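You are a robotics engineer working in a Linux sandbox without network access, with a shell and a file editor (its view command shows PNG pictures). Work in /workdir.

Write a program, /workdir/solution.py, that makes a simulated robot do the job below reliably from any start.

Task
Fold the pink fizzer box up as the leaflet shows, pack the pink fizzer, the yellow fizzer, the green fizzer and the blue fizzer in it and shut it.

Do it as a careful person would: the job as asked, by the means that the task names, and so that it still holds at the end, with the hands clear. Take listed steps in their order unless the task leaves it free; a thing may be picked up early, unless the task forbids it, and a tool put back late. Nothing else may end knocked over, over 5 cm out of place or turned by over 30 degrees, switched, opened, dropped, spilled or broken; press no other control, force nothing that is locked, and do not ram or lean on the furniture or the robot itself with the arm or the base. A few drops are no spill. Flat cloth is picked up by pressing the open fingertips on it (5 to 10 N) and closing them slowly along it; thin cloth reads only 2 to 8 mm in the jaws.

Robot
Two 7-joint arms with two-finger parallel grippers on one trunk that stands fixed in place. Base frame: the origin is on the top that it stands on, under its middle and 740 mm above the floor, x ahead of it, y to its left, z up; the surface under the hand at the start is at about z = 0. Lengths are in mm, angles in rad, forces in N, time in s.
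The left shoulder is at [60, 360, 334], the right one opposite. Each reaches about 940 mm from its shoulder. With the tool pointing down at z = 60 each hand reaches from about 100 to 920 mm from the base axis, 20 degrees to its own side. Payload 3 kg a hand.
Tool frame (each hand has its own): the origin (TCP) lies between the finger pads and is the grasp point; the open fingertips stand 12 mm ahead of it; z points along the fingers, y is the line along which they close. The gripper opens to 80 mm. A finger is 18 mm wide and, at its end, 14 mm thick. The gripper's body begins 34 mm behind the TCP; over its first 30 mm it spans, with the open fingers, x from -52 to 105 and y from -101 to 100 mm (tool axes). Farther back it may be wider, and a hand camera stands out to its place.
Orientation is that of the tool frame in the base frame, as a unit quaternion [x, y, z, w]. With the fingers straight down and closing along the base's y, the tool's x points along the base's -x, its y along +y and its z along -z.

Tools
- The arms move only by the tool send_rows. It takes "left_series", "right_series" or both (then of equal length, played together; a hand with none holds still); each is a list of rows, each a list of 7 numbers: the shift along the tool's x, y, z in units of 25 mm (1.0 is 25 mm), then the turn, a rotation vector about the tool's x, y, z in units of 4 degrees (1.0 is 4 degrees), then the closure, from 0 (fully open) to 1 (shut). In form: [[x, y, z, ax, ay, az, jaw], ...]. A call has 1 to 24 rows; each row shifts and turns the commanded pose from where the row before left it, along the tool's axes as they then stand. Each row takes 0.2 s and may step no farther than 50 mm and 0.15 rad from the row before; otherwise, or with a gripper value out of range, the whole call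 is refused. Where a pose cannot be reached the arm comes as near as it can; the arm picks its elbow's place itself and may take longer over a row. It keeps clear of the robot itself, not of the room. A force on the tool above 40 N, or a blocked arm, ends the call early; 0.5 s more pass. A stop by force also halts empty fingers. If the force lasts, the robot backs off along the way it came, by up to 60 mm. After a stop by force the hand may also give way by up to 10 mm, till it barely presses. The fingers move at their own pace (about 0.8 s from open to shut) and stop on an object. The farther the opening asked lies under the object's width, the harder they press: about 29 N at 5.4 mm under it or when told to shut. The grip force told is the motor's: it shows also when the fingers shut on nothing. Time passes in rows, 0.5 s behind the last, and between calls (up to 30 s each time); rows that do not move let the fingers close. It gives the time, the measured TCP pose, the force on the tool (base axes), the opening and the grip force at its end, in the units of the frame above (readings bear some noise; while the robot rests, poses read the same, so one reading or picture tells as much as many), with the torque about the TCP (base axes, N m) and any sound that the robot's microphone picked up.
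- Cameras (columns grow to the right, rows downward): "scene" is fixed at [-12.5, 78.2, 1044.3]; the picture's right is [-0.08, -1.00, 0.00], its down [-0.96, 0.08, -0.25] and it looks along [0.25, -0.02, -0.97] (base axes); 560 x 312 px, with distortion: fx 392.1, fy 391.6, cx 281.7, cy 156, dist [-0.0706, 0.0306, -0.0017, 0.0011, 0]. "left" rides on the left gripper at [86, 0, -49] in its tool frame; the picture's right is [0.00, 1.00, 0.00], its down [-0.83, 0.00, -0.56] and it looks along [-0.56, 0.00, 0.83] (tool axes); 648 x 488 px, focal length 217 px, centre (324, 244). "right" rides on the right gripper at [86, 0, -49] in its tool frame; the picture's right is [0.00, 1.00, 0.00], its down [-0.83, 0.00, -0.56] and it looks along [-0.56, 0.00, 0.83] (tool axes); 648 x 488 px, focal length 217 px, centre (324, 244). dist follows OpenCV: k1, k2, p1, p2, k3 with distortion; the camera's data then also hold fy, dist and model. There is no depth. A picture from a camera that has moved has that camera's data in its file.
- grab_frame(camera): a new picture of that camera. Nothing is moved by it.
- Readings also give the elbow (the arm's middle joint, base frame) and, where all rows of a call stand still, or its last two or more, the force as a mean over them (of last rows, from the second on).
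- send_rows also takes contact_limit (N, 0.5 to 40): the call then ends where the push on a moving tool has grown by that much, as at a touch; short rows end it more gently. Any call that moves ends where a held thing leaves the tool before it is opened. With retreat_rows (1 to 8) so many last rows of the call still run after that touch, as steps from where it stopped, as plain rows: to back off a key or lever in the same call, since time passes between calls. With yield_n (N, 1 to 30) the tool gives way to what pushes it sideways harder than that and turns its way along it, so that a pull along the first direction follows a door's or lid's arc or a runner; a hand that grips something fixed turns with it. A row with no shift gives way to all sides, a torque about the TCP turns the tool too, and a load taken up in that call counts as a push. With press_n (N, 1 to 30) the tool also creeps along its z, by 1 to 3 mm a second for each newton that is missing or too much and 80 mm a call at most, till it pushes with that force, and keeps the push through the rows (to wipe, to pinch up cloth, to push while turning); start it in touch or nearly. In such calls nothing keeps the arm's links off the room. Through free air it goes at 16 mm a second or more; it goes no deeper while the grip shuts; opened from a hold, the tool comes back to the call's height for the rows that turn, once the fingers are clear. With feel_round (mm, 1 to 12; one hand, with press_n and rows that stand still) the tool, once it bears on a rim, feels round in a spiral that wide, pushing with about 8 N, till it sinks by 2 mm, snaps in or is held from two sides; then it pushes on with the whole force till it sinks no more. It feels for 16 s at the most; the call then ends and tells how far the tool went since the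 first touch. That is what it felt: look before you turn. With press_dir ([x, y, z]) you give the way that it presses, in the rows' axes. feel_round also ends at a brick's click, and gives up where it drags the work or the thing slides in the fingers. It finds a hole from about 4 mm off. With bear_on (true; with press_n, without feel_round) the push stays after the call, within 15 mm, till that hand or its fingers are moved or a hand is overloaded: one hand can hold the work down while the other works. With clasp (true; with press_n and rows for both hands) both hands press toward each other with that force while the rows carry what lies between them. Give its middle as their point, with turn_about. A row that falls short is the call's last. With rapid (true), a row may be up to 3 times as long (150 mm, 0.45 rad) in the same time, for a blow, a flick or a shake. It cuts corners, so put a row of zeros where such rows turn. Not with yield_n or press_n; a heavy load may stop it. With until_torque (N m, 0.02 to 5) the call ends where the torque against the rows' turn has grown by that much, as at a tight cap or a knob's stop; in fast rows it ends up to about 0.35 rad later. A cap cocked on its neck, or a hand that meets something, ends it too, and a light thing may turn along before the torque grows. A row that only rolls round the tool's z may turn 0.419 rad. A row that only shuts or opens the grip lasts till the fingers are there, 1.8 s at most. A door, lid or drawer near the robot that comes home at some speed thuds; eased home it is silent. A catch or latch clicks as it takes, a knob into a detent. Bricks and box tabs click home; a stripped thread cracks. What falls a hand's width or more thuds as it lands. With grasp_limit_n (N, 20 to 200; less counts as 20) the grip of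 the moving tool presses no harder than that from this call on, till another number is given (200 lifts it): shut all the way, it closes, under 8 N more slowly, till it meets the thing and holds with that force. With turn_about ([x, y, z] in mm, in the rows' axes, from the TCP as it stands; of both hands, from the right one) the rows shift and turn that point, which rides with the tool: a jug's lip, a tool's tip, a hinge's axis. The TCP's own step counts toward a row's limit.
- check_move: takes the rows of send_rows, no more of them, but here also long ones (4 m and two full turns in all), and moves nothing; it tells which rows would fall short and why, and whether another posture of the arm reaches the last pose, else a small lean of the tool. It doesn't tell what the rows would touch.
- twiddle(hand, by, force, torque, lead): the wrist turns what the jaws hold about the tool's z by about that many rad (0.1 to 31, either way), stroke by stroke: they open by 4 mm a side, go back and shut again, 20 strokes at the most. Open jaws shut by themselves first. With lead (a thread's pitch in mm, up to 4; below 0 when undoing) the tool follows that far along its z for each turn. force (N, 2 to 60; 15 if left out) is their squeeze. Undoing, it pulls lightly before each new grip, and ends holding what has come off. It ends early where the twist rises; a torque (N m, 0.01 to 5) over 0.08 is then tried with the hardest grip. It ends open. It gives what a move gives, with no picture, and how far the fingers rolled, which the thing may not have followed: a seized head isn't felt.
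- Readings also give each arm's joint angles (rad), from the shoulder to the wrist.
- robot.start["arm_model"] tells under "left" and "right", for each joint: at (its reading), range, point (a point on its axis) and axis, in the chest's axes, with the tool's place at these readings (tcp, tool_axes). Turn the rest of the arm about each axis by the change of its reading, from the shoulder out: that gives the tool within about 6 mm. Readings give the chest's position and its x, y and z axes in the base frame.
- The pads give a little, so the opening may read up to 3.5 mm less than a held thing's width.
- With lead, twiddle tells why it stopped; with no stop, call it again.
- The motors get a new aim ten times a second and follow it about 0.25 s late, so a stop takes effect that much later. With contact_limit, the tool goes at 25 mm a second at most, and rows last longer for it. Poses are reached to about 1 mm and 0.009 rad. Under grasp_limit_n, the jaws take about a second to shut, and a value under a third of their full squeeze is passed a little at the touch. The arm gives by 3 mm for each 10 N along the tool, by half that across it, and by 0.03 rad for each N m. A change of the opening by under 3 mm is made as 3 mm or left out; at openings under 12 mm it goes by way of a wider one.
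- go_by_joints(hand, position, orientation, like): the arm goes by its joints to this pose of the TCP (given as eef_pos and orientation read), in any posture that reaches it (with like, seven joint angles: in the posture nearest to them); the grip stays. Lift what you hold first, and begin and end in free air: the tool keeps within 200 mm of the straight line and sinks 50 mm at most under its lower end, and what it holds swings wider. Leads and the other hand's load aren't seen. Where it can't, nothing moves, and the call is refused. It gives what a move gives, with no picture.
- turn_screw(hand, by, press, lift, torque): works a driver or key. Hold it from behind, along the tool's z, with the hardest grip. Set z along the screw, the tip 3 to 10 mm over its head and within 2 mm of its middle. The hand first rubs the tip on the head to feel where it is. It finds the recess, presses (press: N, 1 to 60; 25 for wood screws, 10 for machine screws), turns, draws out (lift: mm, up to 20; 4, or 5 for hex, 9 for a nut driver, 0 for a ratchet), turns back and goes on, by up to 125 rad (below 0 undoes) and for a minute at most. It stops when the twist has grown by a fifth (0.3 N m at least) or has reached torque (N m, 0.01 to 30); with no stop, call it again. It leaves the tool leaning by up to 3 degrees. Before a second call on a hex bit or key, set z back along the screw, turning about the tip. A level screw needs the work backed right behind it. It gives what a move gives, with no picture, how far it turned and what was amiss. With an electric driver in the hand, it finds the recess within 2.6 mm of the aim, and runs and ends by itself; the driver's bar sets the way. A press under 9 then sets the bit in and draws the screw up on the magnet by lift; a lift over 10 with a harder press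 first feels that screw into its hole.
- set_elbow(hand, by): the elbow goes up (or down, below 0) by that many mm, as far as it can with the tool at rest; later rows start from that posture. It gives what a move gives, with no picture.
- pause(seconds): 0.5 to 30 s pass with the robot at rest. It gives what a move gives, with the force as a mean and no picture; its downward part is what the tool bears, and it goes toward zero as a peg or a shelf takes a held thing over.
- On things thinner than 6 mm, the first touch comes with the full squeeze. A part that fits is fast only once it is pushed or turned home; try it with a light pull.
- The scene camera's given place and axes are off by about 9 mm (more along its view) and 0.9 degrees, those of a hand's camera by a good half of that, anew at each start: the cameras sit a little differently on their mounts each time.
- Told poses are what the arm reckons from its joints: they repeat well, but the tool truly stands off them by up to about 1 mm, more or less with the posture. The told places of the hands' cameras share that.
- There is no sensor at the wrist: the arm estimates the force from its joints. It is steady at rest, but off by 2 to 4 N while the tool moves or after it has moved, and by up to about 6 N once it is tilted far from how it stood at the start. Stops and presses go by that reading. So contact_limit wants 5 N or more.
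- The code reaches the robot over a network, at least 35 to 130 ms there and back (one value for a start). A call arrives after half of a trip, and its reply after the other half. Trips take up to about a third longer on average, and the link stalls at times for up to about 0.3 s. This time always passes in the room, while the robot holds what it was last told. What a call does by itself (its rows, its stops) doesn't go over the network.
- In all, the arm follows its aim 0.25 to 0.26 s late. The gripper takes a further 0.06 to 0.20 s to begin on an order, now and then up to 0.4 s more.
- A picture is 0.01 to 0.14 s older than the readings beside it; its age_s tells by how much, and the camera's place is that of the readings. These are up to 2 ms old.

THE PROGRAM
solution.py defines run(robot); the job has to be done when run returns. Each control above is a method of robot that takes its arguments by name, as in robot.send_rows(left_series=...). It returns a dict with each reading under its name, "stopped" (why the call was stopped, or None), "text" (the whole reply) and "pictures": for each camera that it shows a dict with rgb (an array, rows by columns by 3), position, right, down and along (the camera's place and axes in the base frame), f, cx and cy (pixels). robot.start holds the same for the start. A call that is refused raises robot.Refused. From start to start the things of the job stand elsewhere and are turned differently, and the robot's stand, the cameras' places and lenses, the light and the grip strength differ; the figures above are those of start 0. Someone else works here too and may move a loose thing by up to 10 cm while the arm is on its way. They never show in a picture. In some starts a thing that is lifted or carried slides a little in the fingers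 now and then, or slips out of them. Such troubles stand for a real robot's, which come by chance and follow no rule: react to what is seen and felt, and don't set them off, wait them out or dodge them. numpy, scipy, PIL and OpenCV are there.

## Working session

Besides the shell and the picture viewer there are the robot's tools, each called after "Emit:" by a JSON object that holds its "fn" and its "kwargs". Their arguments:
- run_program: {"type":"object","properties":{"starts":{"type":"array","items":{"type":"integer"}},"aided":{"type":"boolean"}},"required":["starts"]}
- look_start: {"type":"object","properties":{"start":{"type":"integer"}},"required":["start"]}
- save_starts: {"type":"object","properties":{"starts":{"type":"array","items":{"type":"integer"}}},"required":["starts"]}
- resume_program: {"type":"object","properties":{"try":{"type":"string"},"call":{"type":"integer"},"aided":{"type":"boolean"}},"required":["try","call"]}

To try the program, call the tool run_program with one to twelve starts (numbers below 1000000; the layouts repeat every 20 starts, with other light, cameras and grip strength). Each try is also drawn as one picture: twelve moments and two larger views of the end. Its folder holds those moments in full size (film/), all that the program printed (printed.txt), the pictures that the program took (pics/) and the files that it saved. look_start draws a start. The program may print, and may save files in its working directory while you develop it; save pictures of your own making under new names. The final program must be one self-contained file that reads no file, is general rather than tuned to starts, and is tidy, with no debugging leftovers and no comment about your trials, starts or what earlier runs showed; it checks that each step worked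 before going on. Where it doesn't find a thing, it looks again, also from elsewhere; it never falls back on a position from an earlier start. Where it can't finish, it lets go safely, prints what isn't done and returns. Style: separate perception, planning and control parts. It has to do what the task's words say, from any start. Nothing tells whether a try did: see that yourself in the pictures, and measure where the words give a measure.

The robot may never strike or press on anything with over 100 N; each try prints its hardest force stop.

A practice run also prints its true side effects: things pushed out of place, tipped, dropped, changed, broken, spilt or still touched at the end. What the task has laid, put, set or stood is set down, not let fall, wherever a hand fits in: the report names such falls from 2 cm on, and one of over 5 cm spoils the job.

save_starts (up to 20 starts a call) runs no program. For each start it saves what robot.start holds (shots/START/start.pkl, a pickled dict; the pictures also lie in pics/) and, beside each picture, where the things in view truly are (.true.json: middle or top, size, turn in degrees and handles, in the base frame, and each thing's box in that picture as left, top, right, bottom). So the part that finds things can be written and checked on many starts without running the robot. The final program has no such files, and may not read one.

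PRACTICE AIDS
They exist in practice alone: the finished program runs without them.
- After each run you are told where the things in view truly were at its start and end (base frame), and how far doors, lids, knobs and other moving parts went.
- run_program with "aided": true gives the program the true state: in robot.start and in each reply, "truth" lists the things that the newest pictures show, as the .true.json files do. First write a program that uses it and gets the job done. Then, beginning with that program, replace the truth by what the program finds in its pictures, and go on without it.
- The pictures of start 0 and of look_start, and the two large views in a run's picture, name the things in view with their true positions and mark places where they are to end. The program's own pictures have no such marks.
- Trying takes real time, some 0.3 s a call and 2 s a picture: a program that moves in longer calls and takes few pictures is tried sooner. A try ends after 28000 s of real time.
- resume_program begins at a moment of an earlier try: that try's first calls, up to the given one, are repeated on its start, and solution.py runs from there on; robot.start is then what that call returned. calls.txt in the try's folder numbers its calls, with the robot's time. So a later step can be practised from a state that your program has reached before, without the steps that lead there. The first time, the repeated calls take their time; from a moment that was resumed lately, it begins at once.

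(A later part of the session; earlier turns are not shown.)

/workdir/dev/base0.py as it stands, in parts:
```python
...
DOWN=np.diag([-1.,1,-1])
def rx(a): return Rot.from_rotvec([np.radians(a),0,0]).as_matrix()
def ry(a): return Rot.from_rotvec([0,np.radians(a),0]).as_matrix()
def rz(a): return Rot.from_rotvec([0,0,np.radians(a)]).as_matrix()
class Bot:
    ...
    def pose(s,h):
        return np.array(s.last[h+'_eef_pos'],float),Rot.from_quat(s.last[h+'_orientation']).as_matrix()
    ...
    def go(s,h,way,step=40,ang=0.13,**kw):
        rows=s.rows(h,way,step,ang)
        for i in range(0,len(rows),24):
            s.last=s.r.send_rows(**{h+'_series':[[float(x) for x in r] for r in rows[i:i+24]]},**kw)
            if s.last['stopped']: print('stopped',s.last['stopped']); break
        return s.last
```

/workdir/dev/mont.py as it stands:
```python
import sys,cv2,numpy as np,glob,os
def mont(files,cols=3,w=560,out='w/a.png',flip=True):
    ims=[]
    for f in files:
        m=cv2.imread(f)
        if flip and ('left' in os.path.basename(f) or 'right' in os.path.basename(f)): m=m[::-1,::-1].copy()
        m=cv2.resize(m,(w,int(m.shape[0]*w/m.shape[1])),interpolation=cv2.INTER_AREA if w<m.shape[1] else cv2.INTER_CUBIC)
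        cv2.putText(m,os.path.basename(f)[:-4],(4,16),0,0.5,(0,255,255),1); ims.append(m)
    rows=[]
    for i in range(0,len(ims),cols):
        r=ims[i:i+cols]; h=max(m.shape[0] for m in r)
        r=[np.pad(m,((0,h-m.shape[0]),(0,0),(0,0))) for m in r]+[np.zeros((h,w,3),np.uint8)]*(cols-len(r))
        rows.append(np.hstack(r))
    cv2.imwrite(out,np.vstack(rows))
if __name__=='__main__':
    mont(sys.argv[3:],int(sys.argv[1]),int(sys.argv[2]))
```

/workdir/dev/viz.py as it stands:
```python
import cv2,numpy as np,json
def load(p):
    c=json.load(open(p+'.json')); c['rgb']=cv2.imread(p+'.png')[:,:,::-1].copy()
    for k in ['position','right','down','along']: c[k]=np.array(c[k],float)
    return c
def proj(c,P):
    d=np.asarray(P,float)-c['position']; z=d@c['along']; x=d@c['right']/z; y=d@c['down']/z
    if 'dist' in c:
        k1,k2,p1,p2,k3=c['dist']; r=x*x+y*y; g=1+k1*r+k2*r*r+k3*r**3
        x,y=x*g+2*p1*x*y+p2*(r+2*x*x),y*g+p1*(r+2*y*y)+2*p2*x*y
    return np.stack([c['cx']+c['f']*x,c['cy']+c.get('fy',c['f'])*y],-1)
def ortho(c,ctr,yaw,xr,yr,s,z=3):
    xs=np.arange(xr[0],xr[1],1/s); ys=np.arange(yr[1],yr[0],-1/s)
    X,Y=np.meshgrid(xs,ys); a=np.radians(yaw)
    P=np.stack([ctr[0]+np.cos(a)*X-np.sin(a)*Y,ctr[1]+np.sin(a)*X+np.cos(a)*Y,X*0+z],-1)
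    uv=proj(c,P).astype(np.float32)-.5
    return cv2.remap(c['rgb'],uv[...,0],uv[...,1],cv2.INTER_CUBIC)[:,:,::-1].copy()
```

View /workdir/w/a.png

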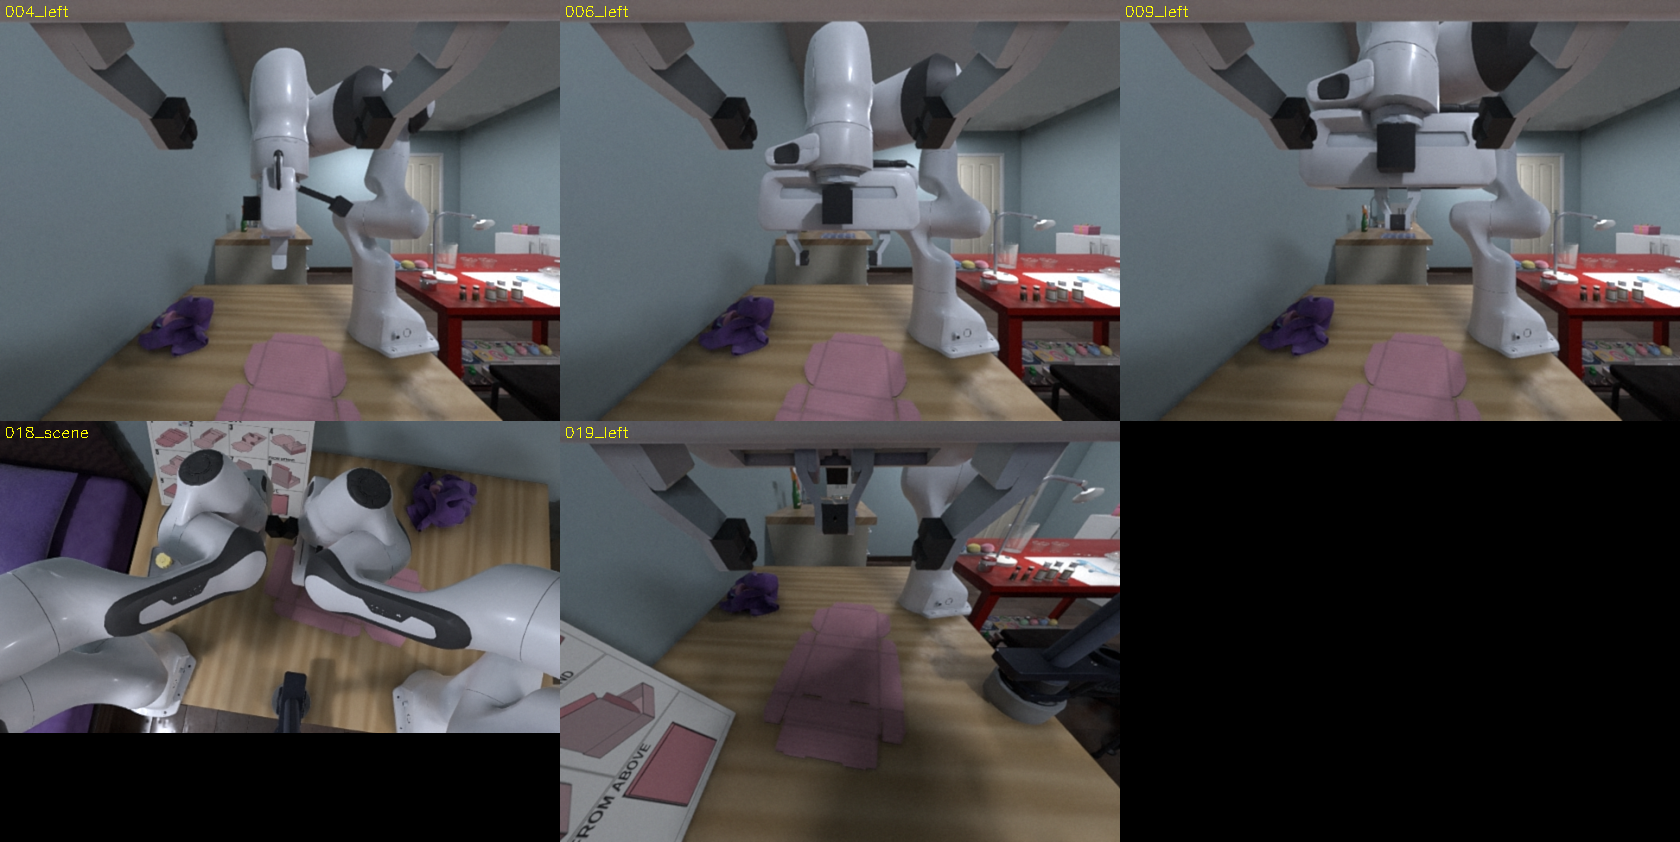

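```bash
cd /workdir && cat > dev/e3.py <<'EOF'
def run(robot):
    b=Bot(robot)
    log=[]
    def cam_at(c,R): return np.array(c)-R@np.array([86,0,-49.])
    def snap():
        r=robot.grab_frame(camera='left'); log.append((b.pose('right'),r['pictures']['left']))
    RL=rz(-90)@ry(-56)@DOWN
    b.go('right',[([330,-100,300],DOWN)])
    b.go('left',[([330,300,330],DOWN),(cam_at([330,190,360],RL),RL)])
    b.go('right',[([330,-45,340],DOWN)]); snap()
    b.go('right',[([330,-100,340],DOWN),([330,-100,340],rz(90)@DOWN),([330,15,350],rz(90)@DOWN)]); snap()
    # fingers close to the camera, pointing at it from below
    R=rz(90)@ry(-45)@DOWN
    b.go('right',[([330,-20,300],R),([330,80,320],R)]); snap()
    b.jaw['right']=1
    b.go('right',[([330,80,320],R)]*4); snap()
    b.go('right',[([330,0,300],R)])
    R=rx(50)@DOWN
    b.go('right',[([330,-40,280],R),([330,80,290],R)]); snap()
    pickle.dump(log,open('log.pkl','wb'))
EOF
cat dev/base0.py dev/e3.py > solution.py
```

```text
(no output)
```

Emit:
{"fn": "run_program", "kwargs": {"starts": [0], "aided": true}}

```text
start 0: the program ran to its end; ended at 22 s after 13 calls; force stops 0; side effects: none; picture: runs/004_start0/film.png
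truly, at the start (base frame, mm): pink fizzer box middle [265.0, -109.0, 2.0], turned 48.0 degrees; pink fizzer middle [311.0, 288.0, 13.0], turned 170.0 degrees; pink fizzer box inside top [264.0, -108.0, 3.0], turned 48.0 degrees; yellow fizzer middle [236.0, 302.0, 13.0], turned 170.0 degrees; green fizzer middle [298.0, 214.0, 13.0], turned 170.0 degrees; blue fizzer middle [223.0, 227.0, 13.0], turned 170.0 degrees; fizzer box leaflet middle [563.0, 171.0, 133.0], turned -86.0 degrees; pink fizzer box right front ear middle [407.0, -98.0, 2.0], turned to -0.0 degrees (shut 90.0, open 0.0); pink fizzer box right side middle [334.0, -32.0, 2.0], turned to 0.0 degrees (shut 90.0, open 0.0); pink fizzer box right back ear middle [263.0, 31.0, 2.0], turned to 0.0 degrees (shut 90.0, open 0.0); fizzer tray middle [267.0, 258.0, 6.0], turned 170.0 degrees; pink fizzer box front wall middle [336.0, -173.0, 2.0], turned to -0.0 degrees (shut 90.0, open 0.0); pink fizzer box wall top middle [355.0, -190.0, 2.0], turned to -0.0 degrees (shut 90.0, open 0.0); pink fizzer box inner wall middle [373.0, -206.0, 2.0], turned to 0.0 degrees (shut 90.0, open 0.0)
truly, at the end (base frame, mm): pink fizzer box middle [265.0, -109.0, 2.0], turned 48.0 degrees; pink fizzer middle [311.0, 288.0, 13.0], turned 170.0 degrees; pink fizzer box inside top [264.0, -108.0, 3.0], turned 48.0 degrees; yellow fizzer middle [236.0, 302.0, 13.0], turned 170.0 degrees; green fizzer middle [298.0, 214.0, 13.0], turned 170.0 degrees; blue fizzer middle [223.0, 227.0, 13.0], turned 170.0 degrees; pink fizzer box right back ear middle [263.0, 31.0, 2.0], turned to 0.0 degrees (shut 90.0, open 0.0); pink fizzer box right side middle [334.0, -32.0, 2.0], turned to 0.0 degrees (shut 90.0, open 0.0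); fizzer box leaflet middle [563.0, 171.0, 133.0], turned -86.0 degrees; pink fizzer box right lid wing middle [187.0, 87.0, 2.0], turned to 0.0 degrees (shut 90.0, open 0.0); pink fizzer box back wall middle [194.0, -45.0, 2.0], turned to -0.0 degrees (shut 90.0, open 0.0); fizzer tray middle [267.0, 258.0, 6.0], turned 170.0 degrees; pink fizzer box right front ear middle [407.0, -98.0, 2.0], turned to -0.0 degrees (shut 90.0, open 0.0); pink fizzer box lid middle [126.0, 15.0, 2.0], turned to 0.0 degrees (shut 90.0, open 0.0); pink fizzer box front wall middle [336.0, -173.0, 2.0], turned to -0.0 degrees (shut 90.0, open 0.0); pink fizzer box lid flap middle [62.0, 73.0, 2.0], turned to 0.0 degrees (shut 90.0, open 0.0)
truly, parts that move: pink fizzer box right front ear turns from 90 (shut) to 0 (open) degrees: -0 at the start, -0 to -0 on the way, -0 at the end; pink fizzer box right side turns from 90 (shut) to 0 (open) degrees: 0 at the start, 0 to 0 on the way, 0 at the end; pink fizzer box right back ear turns from 90 (shut) to 0 (open) degrees: 0 at the start, 0 to 0 on the way, 0 at the end; pink fizzer box front wall turns from 90 (shut) to 0 (open) degrees: -0 at the start, -0 to -0 on the way, -0 at the end; pink fizzer box wall top turns from 90 (shut) to 0 (open) degrees: -0 at the start, -0 to -0 on the way, -0 at the end; pink fizzer box inner wall turns from 90 (shut) to 0 (open) degrees: 0 at the start, 0 to 0 on the way, 0 at the end; pink fizzer box back wall turns from 90 (shut) to 0 (open) degrees: -0 at the start, -0 to -0 on the way, -0 at the end; pink fizzer box left side turns from 90 (shut) to 0 (open) degrees: 0 at the start, 0 to 0 on the way, 0 at the end
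```

```bash
cd /workdir && ls runs/004_start0; cat > dev/hv.py <<'EOF'
import sys;sys.path.insert(0,'dev')
from viz import *
import pickle
L=pickle.load(open('runs/004_start0/log.pkl','rb'))
def view(i,u,v,o,ur,vr,s,g):
    (p,R),c=L[i]
    us=np.arange(*ur,1/s);vs=np.arange(*vr,1/s);U,V=np.meshgrid(us,vs)
    P=p+(U[...,None]*np.array(u)+V[...,None]*np.array(v)+o)@R.T
    uv=proj(c,P).astype(np.float32)-.5
    m=cv2.remap(c['rgb'],uv[...,0],uv[...,1],cv2.INTER_CUBIC)[:,:,::-1].copy()
    m=np.clip(m*1.4,0,255).astype(np.uint8); k=m.copy()
    for a in range(-400,400,g):
        x=int((a-ur[0])*s);cv2.line(k,(x,0),(x,3000),(0,255,255),1);cv2.putText(k,str(a),(x+1,10),0,.35,(0,255,255))
        x=int((a-vr[0])*s);cv2.line(k,(0,x),(3000,x),(0,255,255),1);cv2.putText(k,str(a),(1,x-1),0,.35,(0,255,255))
    print(i,R.T@(c['position']-p))
    return cv2.addWeighted(m,.55,k,.45,0)
a=view(0,[1,0,0],[0,0,1],[0,0,0],(-120,130),(-240,30),2,20)
b=view(1,[0,1,0],[0,0,1],[-52,0,0],(-120,130),(-240,30),2,20)
b2=view(1,[0,1,0],[0,0,1],[0,0,0],(-120,130),(-240,30),2,20)
c=view(2,[0,1,0],[0,0,1],[-9,0,0],(20,70),(-35,19),10,5)
d=view(3,[0,1,0],[0,0,1],[-9,0,0],(-25,25),(-35,19),10,5)
e=view(4,[1,0,0],[0,0,1],[0,14,0],(-25,25),(-35,19),10,5)
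cv2.imwrite('w/a.png',np.vstack([np.hstack([a,b,b2]),np.hstack([c,d,e])]))
EOF
python3 dev/hv.py
```

```text
calls.txt
film
film.png
log.pkl
pics
printed.txt
solution.py
0 [ -1.3        234.31972512 -20.53743945]
1 [-175.61423916   -0.39081966   -8.65252941]
1 [-175.61423916   -0.39081966   -8.65252941]
2 [-105.00725255   -1.24401703   49.63586742]
3 [-104.52695716   -0.77269991   50.12562381]
4 [ -1.11680818 124.31410676  39.10493064]
```

View /workdir/w/a.png

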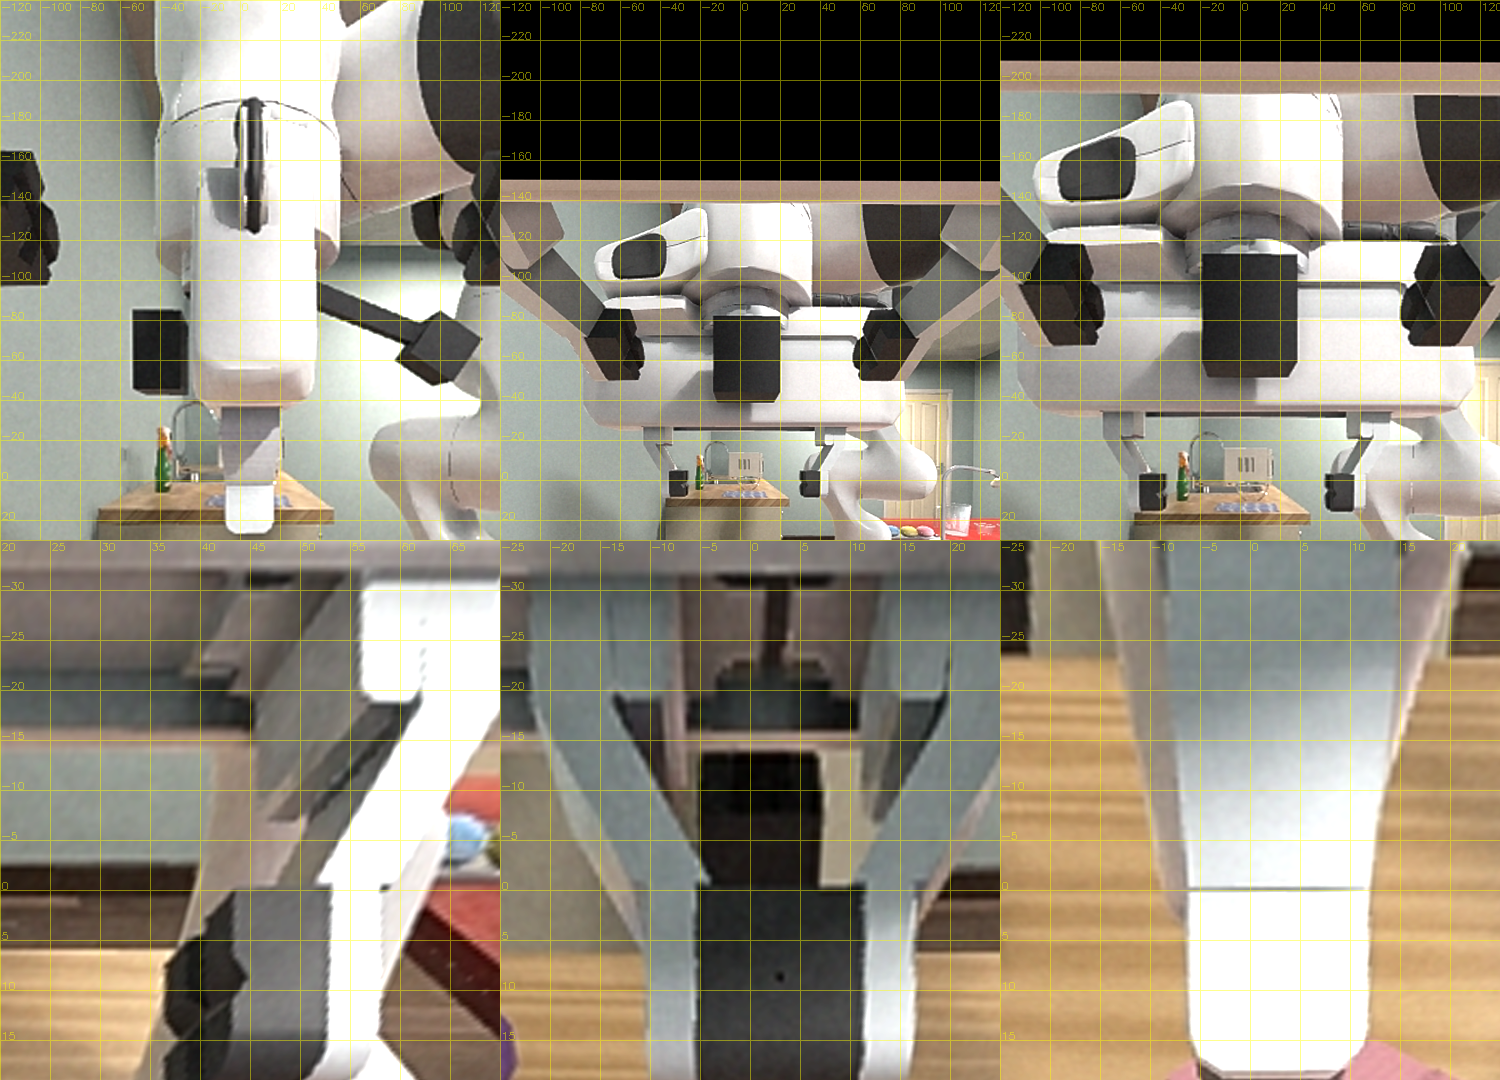

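```bash
cd /workdir && cat > dev/base1.py <<'EOF'
import numpy as np, cv2, pickle
from scipy.spatial.transform import Rotation as Rot
np.set_printoptions(precision=1,suppress=True,linewidth=200)
DOWN=np.diag([-1.,1,-1])
LOG=open('log.txt','w')
def log(*a): print(*a,file=LOG,flush=True)
def rx(a): return Rot.from_rotvec([np.radians(a),0,0]).as_matrix()
def ry(a): return Rot.from_rotvec([0,np.radians(a),0]).as_matrix()
def rz(a): return Rot.from_rotvec([0,0,np.radians(a)]).as_matrix()
def cs(a): return np.cos(np.radians(a))
def sn(a): return np.sin(np.radians(a))
SH={'left side':'Ls','right side':'Rs','left front ear':'LFe','right front ear':'RFe','left back ear':'LBe','right back ear':'RBe','front wall':'fw','wall top':'wt','inner wall':'iw','back wall':'bw','lid':'lid','left lid wing':'Lw','right lid wing':'Rw','lid flap':'fl'}
def ori(cam,pitch=0,roll=0):
    """camera toward azimuth cam; top leans toward the camera by pitch, toward tool +y by roll"""
    return rz(cam-180)@ry(-pitch)@rx(-roll)@DOWN
def at(p,R,pt=(0,0,12)): return np.array(p,float)-R@np.array(pt,float),R
class Bot:
    def __init__(s,robot):
        s.r=robot; s.last=robot.start
        s.jaw={h:1-min(80,round(s.last[h+'_width']))/80 for h in('left','right')}
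        s.cmd={h:s.pose(h) for h in s.jaw}; s.c=np.zeros(3); s.B=np.eye(3); s.truth=robot.start.get('truth',[])
    def frame(s):
        t=[t for t in s.truth if t['name']=='pink fizzer box'][0]
        s.c=np.array([*t['centre'][:2],0.]); s.B=rz(t['yaw'])
    def world(s): s.c=np.zeros(3); s.B=np.eye(3)
    def pose(s,h):
        return np.array(s.last[h+'_eef_pos'],float),Rot.from_quat(s.last[h+'_orientation']).as_matrix()
    def local(s,h,pt=(0,0,12)):
        p,R=s.pose(h); return s.B.T@(p+R@pt-s.c)
    def aim(s,h):
        p,R=s.cmd[h]; return s.B.T@(p-s.c),s.B.T@R
    def rows(s,h,way,step=40,ang=0.13):
        p,R=s.cmd[h]; out=[]
        for w in way:
            q=s.c+s.B@np.array(w[0],float); Q=s.B@w[1]
            if len(w)>2: s.jaw[h]=1-w[2]/80
            rv=Rot.from_matrix(R.T@Q).as_rotvec()
            n=int(max(1,np.ceil(np.linalg.norm(q-p)/step),np.ceil(np.linalg.norm(rv)/ang)))
            for i in range(n):
                out.append([float(x) for x in[*(R.T@(q-p)/n/25),*(np.degrees(rv)/n/4),s.jaw[h]]])
                R=R@Rot.from_rotvec(rv/n).as_matrix()
            p=q
        s.cmd[h]=(p,R)
        return out
    def go(s,h,way,step=40,ang=0.13,**kw):
        rows=s.rows(h,way,step,ang)
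        for i in range(0,len(rows),24):
            s.last=s.r.send_rows(**{h+'_series':rows[i:i+24]},**kw)
            s.truth=s.last.get('truth',s.truth)
            for l in s.last['text'].split('\n'):
                if not l.startswith(('left_','right_','chest','time_s','left joints','right joints','stops so')): log('   !',l)
            if s.last['stopped']:
                s.cmd[h]=s.pose(h); return False
        return True
    def shift(s,h,d,**kw):
        p,R=s.aim(h); return s.go(h,[(p+d,R)],**kw)
    def grip(s,h,w): return s.go(h,[(*s.aim(h),w)])
    def look(s,c):
        r=s.r.grab_frame(camera=c); s.truth=r.get('truth',[]); return r['pictures'][c]
    def st(s,tag,h=None,pt=(0,0,12)):
        o=[]
        for t in s.truth:
            if t['name']=='pink fizzer box': o.append('box%s/%g/%g'%(t['centre'],t['yaw'],t['tilt']))
            elif 'now' in t and abs(t['now'])>0.5: o.append('%s=%g'%(SH[t['name'][16:]],t['now']))
        hs=''.join(' %s%s F%s'%(k[0],s.local(k,pt),s.B.T@s.last[k+'_ft_force']) for k in([h] if h else s.jaw))
        log(tag,hs,*sorted(o))
EOF
cat > dev/e4.py <<'EOF'
def run(robot):
    b=Bot(robot)
    b.go('right',[([330,-200,300],rz(90)@DOWN)])
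    b.go('left',[([330,200,300],rz(-90)@DOWN)])
    b.look('scene'); b.frame()
    RH=ori(-90,10)
    b.go('left',[at([0,-50,100],RH),at([0,-50,10],RH)]); b.st('above')
    for z in [5,3,1,0]:
        b.go('left',[at([0,-50,z],RH)]); b.st('z%g'%z)
    b.go('left',[b.aim('left')]*2); b.st('still')
    R=ori(90,0,0); log(R[:,1])
    # tool +y is box +x here
    R=ori(90,0,4); A=(0,40,12)
    b.go('right',[at([132,55,100],R,A),at([132,55,8],R,A)]); b.st('above','right',A)
    for z in [3,2,1,0]:
        b.go('right',[at([132,55,z],R,A)]); b.st('z%g'%z,'right',A)
    for x in [128,126,125,124,123,122]:
        b.go('right',[at([x,55,0.7],R,A)]); b.st('x%g'%x,'right',A)
    for a in [5,10,20,30,40,50]:
        b.go('right',[at([81.5+41*cs(a),55,1+41*sn(a)],R,A)],step=3); b.st('a%g'%a,'right',A)
    b.look('right');b.look('left'); b.st('pic')
    b.shift('right',[25,0,0]); b.st('released')
    b.last=robot.pause(seconds=5); b.truth=b.last['truth']; b.st('5s')
    b.look('right'); b.st('pic')
EOF
cat dev/base1.py dev/e4.py > solution.py
```

```text
(no output)
```

Emit:
{"fn": "run_program", "kwargs": {"starts": [13], "aided": true}}

```text
start 13: the program ran to its end; ended at 38 s after 31 calls; force stops 0; side effects: fizzer box is still touched; picture: runs/005_start13/film.png
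truly, at the start (base frame, mm): pink fizzer box middle [327.0, -59.0, 2.0], turned 171.0 degrees; pink fizzer middle [332.0, 333.0, 13.0], turned 94.0 degrees; pink fizzer box inside top [327.0, -61.0, 3.0], turned 171.0 degrees; yellow fizzer middle [327.0, 409.0, 13.0], turned 94.0 degrees; green fizzer middle [256.0, 328.0, 13.0], turned 94.0 degrees; blue fizzer middle [251.0, 404.0, 13.0], turned 94.0 degrees; fizzer box leaflet middle [599.0, 249.0, 133.0], turned -88.0 degrees; pink fizzer box left front ear middle [443.0, 22.0, 2.0], turned to -0.0 degrees (shut 90.0, open 0.0); pink fizzer box left side middle [429.0, -75.0, 2.0], turned to 0.0 degrees (shut 90.0, open 0.0); pink fizzer box inner wall middle [349.0, 84.0, 2.0], turned to 0.0 degrees (shut 90.0, open 0.0); pink fizzer box wall top middle [345.0, 60.0, 2.0], turned to -0.0 degrees (shut 90.0, open 0.0); pink fizzer box front wall middle [341.0, 35.0, 2.0], turned to -0.0 degrees (shut 90.0, open 0.0); fizzer tray middle [292.0, 368.0, 6.0], turned 94.0 degrees; pink fizzer box left back ear middle [414.0, -169.0, 2.0], turned to 0.0 degrees (shut 90.0, open 0.0); pink fizzer box right front ear middle [240.0, 53.0, 2.0], turned to -0.0 degrees (shut 90.0, open 0.0); pink fizzer box back wall middle [312.0, -154.0, 2.0], turned to -0.0 degrees (shut 90.0, open 0.0)
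truly, at the end (base frame, mm): pink fizzer box middle [328.0, -60.0, 2.0], turned 171.0 degrees; pink fizzer box inside top [327.0, -62.0, 3.0], turned 171.0 degrees; pink fizzer box front wall middle [342.0, 35.0, 2.0], turned to 0.0 degrees (shut 90.0, open 0.0); pink fizzer box right back ear middle [212.0, -139.0, 2.0], turned to 0.0 degrees (shut 90.0, open 0.0); pink fizzer box wall top middle [346.0, 59.0, 2.0], turned to -0.0 degrees (shut 90.0, open 0.0); pink fizzer box right side middle [226.0, -45.0, 2.0], turned to 1.1 degrees (shut 90.0, open 0.0); pink fizzer box inner wall middle [349.0, 84.0, 2.0], turned to -0.0 degrees (shut 90.0, open 0.0); pink fizzer box left front ear middle [444.0, 22.0, 2.0], turned to 0.0 degrees (shut 90.0, open 0.0); pink fizzer box back wall middle [313.0, -155.0, 2.0], turned to 0.0 degrees (shut 90.0, open 0.0); pink fizzer box right front ear middle [240.0, 52.0, 2.0], turned to 0.0 degrees (shut 90.0, open 0.0); pink fizzer box left side middle [430.0, -75.0, 2.0], turned to 0.0 degrees (shut 90.0, open 0.0); pink fizzer box right lid wing middle [207.0, -233.0, 2.0], turned to 0.0 degrees (shut 90.0, open 0.0); pink fizzer box lid middle [300.0, -244.0, 2.0], turned to -0.0 degrees (shut 90.0, open 0.0); pink fizzer box left back ear middle [415.0, -169.0, 2.0], turned to 0.0 degrees (shut 90.0, open 0.0); pink fizzer box left lid wing middle [392.0, -261.0, 2.0], turned to 0.0 degrees (shut 90.0, open 0.0); pink fizzer box lid flap middle [287.0, -329.0, 2.0], turned to -0.0 degrees (shut 90.0, open 0.0)
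truly, parts that move: pink fizzer box left front ear turns from 90 (shut) to 0 (open) degrees: -0 at the start, -0 to -0 on the way, 0 at the end; pink fizzer box left side turns from 90 (shut) to 0 (open) degrees: 0 at the start, 0 to 0 on the way, 0 at the end; pink fizzer box inner wall turns from 90 (shut) to 0 (open) degrees: 0 at the start, 0 to 0 on the way, -0 at the end; pink fizzer box wall top turns from 90 (shut) to 0 (open) degrees: -0 at the start, -0 to -0 on the way, -0 at the end; pink fizzer box front wall turns from 90 (shut) to 0 (open) degrees: -0 at the start, -0 to -0 on the way, 0 at the end; pink fizzer box left back ear turns from 90 (shut) to 0 (open) degrees: 0 at the start, 0 to 0 on the way, 0 at the end; pink fizzer box right front ear turns from 90 (shut) to 0 (open) degrees: -0 at the start, -0 to -0 on the way, 0 at the end; pink fizzer box back wall turns from 90 (shut) to 0 (open) degrees: -0 at the start, -0 to -0 on the way, 0 at the end
```

```bash
cd /workdir; d=$(ls -d runs/*|tail -1); cat $d/log.txt; python3 dev/mont.py 2 640 $(ls $d/pics/*.png | grep -v 000_)
```

```text
above  l[ -0.3 -49.6  10.2] F[ 0.2 -0.9 -1.7] r[-24.6 138.3 287.9] F[ 0.9 -0.5  0.1] box[327.0, -59.0, 2.0]/171/0
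z5  l[ -0.2 -49.8   5.8] F[-0.   0.8 -1.8] r[-24.6 138.3 287.9] F[ 0.7 -0.5  0. ] box[327.0, -59.0, 2.0]/171/0
z3  l[ -0.4 -49.9   4.5] F[-0.1  0.1  1.2] r[-24.5 138.3 287.9] F[ 0.6 -0.5  0.1] box[327.0, -60.0, 2.0]/171/0
z1  l[ -0.4 -49.9   4.3] F[ 1.4 -0.6  6. ] r[-24.5 138.3 287.9] F[ 0.8 -0.5  0.1] box[327.0, -60.0, 2.0]/171/0
z0  l[ -0.5 -49.9   4.3] F[ 2.1 -1.7  8.8] r[-24.5 138.3 287.9] F[ 0.6 -0.4  0.1] box[327.0, -60.0, 2.0]/171/0
still  l[ -0.5 -50.    4.3] F[ 1.9 -1.5  8.8] r[-24.5 138.3 287.9] F[ 0.7 -0.5  0. ] box[327.0, -60.0, 2.0]/171/0
[1. 0. 0.]
above  r[131.6  54.7   7.9] F[ 1.6 -1.2 -2.4] box[327.0, -60.0, 2.0]/171/0
z3  r[132.   55.4   2.5] F[ 2.  -1.4  0.4] box[327.0, -60.0, 2.0]/171/0
z2  r[132.4  54.6   1.5] F[ 0.2 -1.7 -0.3] box[327.0, -60.0, 2.0]/171/0
z1  r[132.2  54.8   1.1] F[ 1.2 -1.5  0.2] box[327.0, -60.0, 2.0]/171/0
z0  r[132.2  54.6   1.2] F[ 0.6 -1.9  3. ] box[327.0, -60.0, 2.0]/171/0
x128  r[128.3  54.5   1.2] F[2.4 1.2 2.3] box[327.0, -60.0, 2.0]/171/0
x126  r[127.3  55.    1.3] F[2.7 2.1 1.6] box[327.0, -60.0, 2.0]/171/0
x125  r[125.2  54.4   1.2] F[1.5 1.4 2.3] box[327.0, -60.0, 2.0]/171/0
x124  r[125.1  54.5   1.2] F[ 4.  -0.5  5.1] box[327.0, -60.0, 2.0]/171/0
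x123  r[125.1  54.5   1.1] F[ 3.9 -0.5  5.3] box[327.0, -60.0, 2.0]/171/0
x122  r[123.9  55.    1.2] F[5.2 0.3 1.3] box[327.0, -60.0, 2.0]/171/0
a5  r[122.5  54.9   4.3] F[ 0.9  1.1 -1.6] Rs=1.2 box[328.0, -60.0, 2.0]/172/0
a10  r[122.1  54.5   8.2] F[ 1.4  1.  -2.2] Rs=1.2 box[328.0, -60.0, 2.0]/172/0
a20  r[120.1  54.5  14.6] F[ 1.8 -0.2 -0.6] Rs=1.2 box[328.0, -60.0, 2.0]/172/0
a30  r[116.5  55.2  21.4] F[ 0.9 -2.2 -0.3] Rs=1.2 box[328.0, -60.0, 2.0]/171/0
a40  r[112.5  54.5  27. ] F[ 0.4  0.5 -0.6] Rs=1.2 box[328.0, -60.0, 2.0]/171/0
a50  r[107.4  54.4  32.6] F[ 0.6 -0.2 -1.1] Rs=1.1 box[328.0, -60.0, 2.0]/171/0
pic  l[ -1.1 -49.4   4.4] F[0.1 0.3 7.8] r[67.5 54.4 35.4] F[ 0.6 -0.2 -1.1] Rs=1.1 box[328.0, -60.0, 2.0]/171/0
released  l[ -1.1 -49.4   4.4] F[-0.2 -0.   7.8] r[92.7 54.9 36. ] F[-0.  -1.  -0.8] Rs=1.1 box[328.0, -60.0, 2.0]/171/0
5s  l[ -1.1 -49.4   4.4] F[0.2 0.1 8.3] r[92.9 55.2 35.8] F[-0.8 -1.8 -1.5] Rs=1.1 box[328.0, -60.0, 2.0]/171/0
pic  l[ -1.1 -49.4   4.4] F[0.2 0.1 8.3] r[92.9 55.2 35.8] F[-0.8 -1.8 -1.5] Rs=1.1 box[328.0, -60.0, 2.0]/171/0
```

View /workdir/w/a.png

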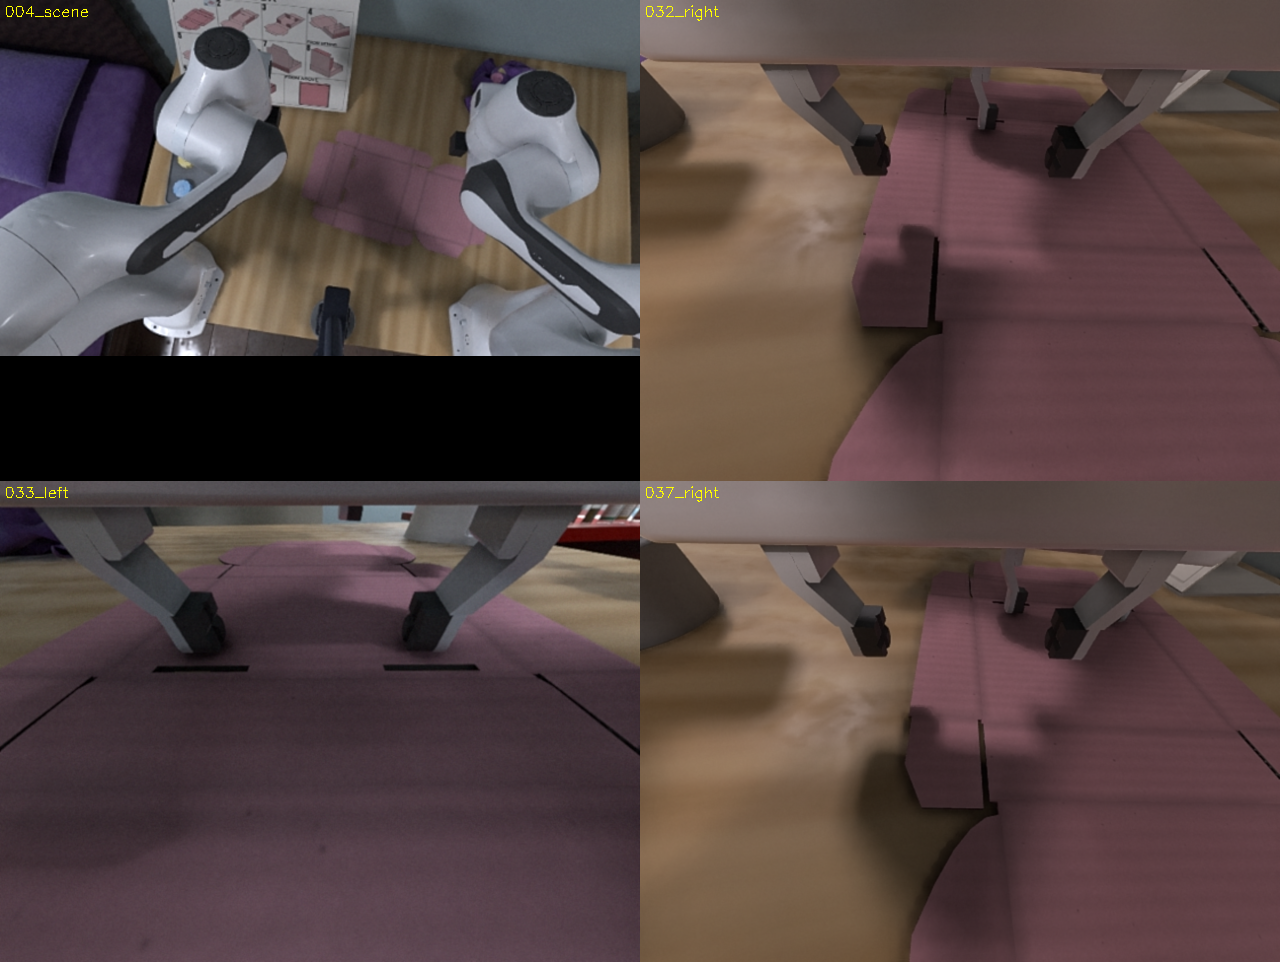

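```bash
cd /workdir && cat runs/005_start13/calls.txt | tr '\n' ';'; cat > dev/e5.py <<'EOF'
def run(robot):
    b=Bot(robot)
    b.c=np.array([327,-59,0.]); b.B=rz(171)
    b.look('right')
    b.shift('left',[0,0,-5]); b.st('hold')
    A=(0,40,12)
    for roll,push in [(3,4),(3,7)]:
        R=ori(90,0,roll)
        b.go('right',[at([135,55,30],R,A),at([130,55,1],R,A)]); b.st('above','right',A)
        for x in [126,125-push/2,125-push]:
            b.go('right',[at([x,55,0.8],R,A)]); b.st('x%g'%x,None,A)
        r=43.5-push
        for a in [2,4,7,10,20,30,40,50]:
            b.go('right',[at([81.5+r*cs(a),55,1+r*sn(a)],R,A)],step=3); b.st('a%g'%a,'right',A)
        b.look('right')
        b.shift('right',[25,0,0]); b.st('released')
        b.last=robot.pause(seconds=5); b.truth=b.last['truth']; b.st('5s')
EOF
cat dev/base1.py dev/e5.py > solution.py
```

```text
1 3.2 s send_rows;2 6.6 s send_rows;3 6.6 s grab_frame;4 9.4 s send_rows;5 10.2 s send_rows;6 11.0 s send_rows;7 11.8 s send_rows;8 12.5 s send_rows;9 13.5 s send_rows;10 16.4 s send_rows;11 17.2 s send_rows;12 18.0 s send_rows;13 18.8 s send_rows;14 19.5 s send_rows;15 20.3 s send_rows;16 21.2 s send_rows;17 22.0 s send_rows;18 22.7 s send_rows;19 23.5 s send_rows;20 24.3 s send_rows;21 25.3 s send_rows;22 26.3 s send_rows;23 27.4 s send_rows;24 28.6 s send_rows;25 29.8 s send_rows;26 31.0 s send_rows;27 31.0 s grab_frame;28 31.1 s grab_frame;29 31.9 s send_rows;30 37.5 s pause;31 37.5 s grab_frame;
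```

Emit:
{"fn": "resume_program", "kwargs": {"try": "005_start13", "call": 10, "aided": true}}

```text
start 13: the program ran to its end; ended at 53 s after 32 calls; force stops 0; side effects: fizzer box is still touched; picture: runs/006_start13/film.png
truly, at the start (base frame, mm): pink fizzer box middle [327.0, -59.0, 2.0], turned 171.0 degrees; pink fizzer middle [332.0, 333.0, 13.0], turned 94.0 degrees; pink fizzer box inside top [327.0, -61.0, 3.0], turned 171.0 degrees; yellow fizzer middle [327.0, 409.0, 13.0], turned 94.0 degrees; green fizzer middle [256.0, 328.0, 13.0], turned 94.0 degrees; blue fizzer middle [251.0, 404.0, 13.0], turned 94.0 degrees; fizzer box leaflet middle [599.0, 249.0, 133.0], turned -88.0 degrees; pink fizzer box left front ear middle [443.0, 22.0, 2.0], turned to -0.0 degrees (shut 90.0, open 0.0); pink fizzer box left side middle [429.0, -75.0, 2.0], turned to 0.0 degrees (shut 90.0, open 0.0); pink fizzer box inner wall middle [349.0, 84.0, 2.0], turned to 0.0 degrees (shut 90.0, open 0.0); pink fizzer box wall top middle [345.0, 60.0, 2.0], turned to -0.0 degrees (shut 90.0, open 0.0); pink fizzer box front wall middle [341.0, 35.0, 2.0], turned to -0.0 degrees (shut 90.0, open 0.0); fizzer tray middle [292.0, 368.0, 6.0], turned 94.0 degrees; pink fizzer box left back ear middle [414.0, -169.0, 2.0], turned to 0.0 degrees (shut 90.0, open 0.0); pink fizzer box right front ear middle [240.0, 53.0, 2.0], turned to -0.0 degrees (shut 90.0, open 0.0); pink fizzer box back wall middle [312.0, -154.0, 2.0], turned to -0.0 degrees (shut 90.0, open 0.0)
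truly, at the end (base frame, mm): pink fizzer box middle [330.0, -61.0, 2.0], turned 172.0 degrees; pink fizzer middle [332.0, 333.0, 13.0], turned 94.0 degrees; pink fizzer box inside top [330.0, -63.0, 3.0], turned 172.0 degrees; yellow fizzer middle [327.0, 409.0, 13.0], turned 94.0 degrees; green fizzer middle [256.0, 328.0, 13.0], turned 94.0 degrees; pink fizzer box front wall middle [343.0, 34.0, 2.0], turned to 0.3 degrees (shut 90.0, open 0.0); pink fizzer box right back ear middle [215.0, -141.0, 2.0], turned to -0.0 degrees (shut 90.0, open 0.0); pink fizzer box right side middle [228.0, -47.0, 2.0], turned to 0.0 degrees (shut 90.0, open 0.0); pink fizzer box wall top middle [347.0, 58.0, 2.0], turned to -0.0 degrees (shut 90.0, open 0.0); pink fizzer box inner wall middle [350.0, 83.0, 2.0], turned to -0.0 degrees (shut 90.0, open 0.0); pink fizzer box back wall middle [317.0, -156.0, 2.0], turned to -0.0 degrees (shut 90.0, open 0.0); pink fizzer box left front ear middle [446.0, 21.0, 2.0], turned to 0.3 degrees (shut 90.0, open 0.0); pink fizzer box right front ear middle [242.0, 50.0, 2.0], turned to 0.0 degrees (shut 90.0, open 0.0); pink fizzer box left side middle [432.0, -76.0, 2.0], turned to 0.0 degrees (shut 90.0, open 0.0); pink fizzer box right lid wing middle [211.0, -235.0, 2.0], turned to 0.0 degrees (shut 90.0, open 0.0); pink fizzer box lid middle [304.0, -246.0, 2.0], turned to 0.0 degrees (shut 90.0, open 0.0)
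truly, parts that move: pink fizzer box left front ear turns from 90 (shut) to 0 (open) degrees: -0 at the start, -0 to 0.3 on the way, 0.3 at the end; pink fizzer box left side turns from 90 (shut) to 0 (open) degrees: 0 at the start, 0 to 0 on the way, 0 at the end; pink fizzer box inner wall turns from 90 (shut) to 0 (open) degrees: 0 at the start, 0 to 0 on the way, -0 at the end; pink fizzer box wall top turns from 90 (shut) to 0 (open) degrees: -0 at the start, -0 to -0 on the way, -0 at the end; pink fizzer box front wall turns from 90 (shut) to 0 (open) degrees: -0 at the start, -0 to 0.3 on the way, 0.3 at the end; pink fizzer box left back ear turns from 90 (shut) to 0 (open) degrees: 0 at the start, 0 to 0 on the way, 0 at the end; pink fizzer box right front ear turns from 90 (shut) to 0 (open) degrees: -0 at the start, -0 to -0 on the way, 0 at the end; pink fizzer box back wall turns from 90 (shut) to 0 (open) degrees: -0 at the start, -0 to -0 on the way, -0 at the end
```

```bash
cd /workdir; d=$(ls -d runs/*|tail -1); cat $d/log.txt; python3 dev/mont.py 3 500 $(ls $d/pics/*.png | grep -v 000_)
```

```text
hold  l[ -0.5 -50.1   4.2] F[ 5.3 -3.8 22.2] r[92.5 54.9 10.6] F[ 2.2 -1.5 -1.7] box[327.0, -60.0, 2.0]/171/0
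above  r[130.5  55.8   1.4] F[3.  0.1 2.3] box[327.0, -60.0, 2.0]/171/0
x126  l[-40.5 -50.    4.1] F[ 5.  -3.9 21.6] r[126.1  55.5   1.1] F[ 1.  -0.5  1.1] box[327.0, -60.0, 2.0]/171/0
x123  l[-40.8 -49.9   4.3] F[ 4.7 -3.1 21.5] r[123.8  55.5   1.1] F[ 5.4 -1.1 -0.2] box[327.0, -60.0, 2.0]/171/0
x121  l[-41.5 -49.5   4.2] F[ 4.  -2.6 21.7] r[123.2  55.9   1.1] F[7.8 2.6 0.6] box[328.0, -60.0, 2.0]/172/0
a2  r[123.1  55.8   2.2] F[ 7.4  2.1 -1.7] Rs=1.2 box[328.0, -60.0, 2.0]/172/0
a4  r[122.9  55.9   3.5] F[ 5.9  2.3 -2.7] Rs=3.1 box[328.0, -60.0, 2.0]/172/0
a7  r[120.7  55.    5.3] F[ 2.1  1.1 -2.9] Rs=1 box[328.0, -60.0, 2.0]/172/0
a10  r[120.6  54.8   8. ] F[ 1.9 -0.7 -1.1] Rs=1 box[328.0, -60.0, 2.0]/172/0
a20  r[118.9  54.9  14.4] F[ 4.7 -0.8 -1.7] Rs=1 box[328.0, -60.0, 2.0]/172/0
a30  r[116.   55.3  20.9] F[-0.4  0.  -1.5] Rs=1 box[328.0, -60.0, 2.0]/172/0
a40  r[112.1  55.2  26.3] F[ 2.2 -0.2 -0.2] Rs=1 box[328.0, -60.0, 2.0]/172/0
a50  r[107.6  55.5  31.4] F[ 0.3 -1.2 -0.8] Rs=1 box[328.0, -60.0, 2.0]/172/0
released  l[ -1.8 -49.2   4.3] F[ 2.5 -2.  21.2] r[92.5 54.9 33.2] F[ 1.9 -1.7 -0.1] Rs=1 box[328.0, -60.0, 2.0]/172/0
5s  l[ -1.9 -49.1   4.3] F[ 2.5 -1.4 20.8] r[92.2 55.1 33.4] F[ 2.1 -1.  -0.3] Rs=1 box[328.0, -61.0, 2.0]/172/0
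above  r[130.5  55.6   1.1] F[ 0.5 -0.3  1.5] Rs=1 box[328.0, -61.0, 2.0]/172/0
x126  l[-41.9 -49.2   4.3] F[ 2.8 -1.4 20.8] r[126.9  55.6   1.2] F[ 2.1 -0.9 -1.3] Rs=1 box[328.0, -61.0, 2.0]/172/0
x121.5  l[-41.9 -49.1   4.3] F[ 2.5 -1.4 20.5] r[122.9  55.6   1. ] F[ 5.8  0.4 -0.3] Rs=1 box[328.0, -61.0, 2.0]/172/0
x118  l[-42.3 -49.4   4.3] F[ 1.  -1.3 20.4] r[121.7  55.9   0.8] F[9.5 1.6 0.6] Rs=0.9 box[329.0, -61.0, 2.0]/172/0
a2  r[121.6  56.    1.2] F[ 8.4  3.3 -0.9] Rs=1.4 box[329.0, -61.0, 2.0]/172/0
a4  r[121.3  55.9   2.7] F[ 7.7  1.7 -2. ] Rs=3.3 box[329.0, -61.0, 2.0]/172/0
a7  r[121.3  56.1   4.7] F[ 7.7  3.  -2.5] Rs=5.7 box[329.0, -61.0, 2.0]/172/0
a10  r[120.9  56.2   6.6] F[ 8.8  2.7 -3. ] Rs=8.3 box[329.0, -61.0, 2.0]/172/0
a20  r[116.4  55.3  13.1] F[ 1.7 -0.2 -1.7] box[330.0, -61.0, 2.0]/172/0
a30  r[113.   55.3  18.8] F[ 2.3 -0.2 -1.4] box[330.0, -61.0, 2.0]/172/0
a40  r[109.6  55.1  24.2] F[ 0.  -0.2 -0.9] box[330.0, -61.0, 2.0]/172/0
a50  r[104.9  55.4  29.4] F[-0.4 -0.5 -2.1] box[330.0, -61.0, 2.0]/172/0
released  l[ -3.3 -49.    4.3] F[-1.2 -1.3 19.9] r[90.  55.1 31.5] F[ 1.1  0.2 -3. ] box[330.0, -61.0, 2.0]/172/0
5s  l[ -3.4 -49.    4.3] F[-1.1 -1.3 19.6] r[89.8 55.1 31.3] F[ 1.1  0.3 -2.9] box[330.0, -61.0, 2.0]/172/0
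```

```bash
cd /workdir && cat > dev/e5.py <<'EOF'
def run(robot):
    b=Bot(robot)
    b.c=np.array([327,-59,0.]); b.B=rz(171)
    b.look('right')
    b.shift('left',[0,0,-7]); b.st('hold')
    A=(0,40,12)
    for roll,push,roll2,angs in [(1,6,1,[4,8,12]),(1,6,20,[4,8,12]),(3,8,3,[4,8,12]),(1,12,1,[4,8,12])]:
        b.frame()
        log('---',roll,push,roll2)
        R=ori(90,0,roll)
        r=43.5-push
        b.go('right',[at([135,55,30],R,A),at([130,55,1],R,A),at([126,55,0],R,A),at([125-push,55,0],R,A)]); b.st('push',None,A)
        b.go('right',[at([81.5+r*cs(a),55,0.5+r*sn(a)],ori(90,0,roll+(roll2-roll)*a/angs[-1]),A) for a in angs]); b.st('a','right',A)
        R=ori(90,0,roll2)
        for a in [15,20,30,40,50]:
            b.go('right',[at([81.5+r*cs(a),55,0.5+r*sn(a)],R,A)],step=3); b.st('a%g'%a,'right',A)
            if [t for t in b.truth if t['name'].endswith('right side')][0]['now']<3: break
        b.shift('right',[25,0,0]); b.st('released')
        if [t for t in b.truth if t['name'].endswith('right side')][0]['now']>3: break
EOF
cat dev/base1.py dev/e5.py > solution.py
```

```text
(no output)
```

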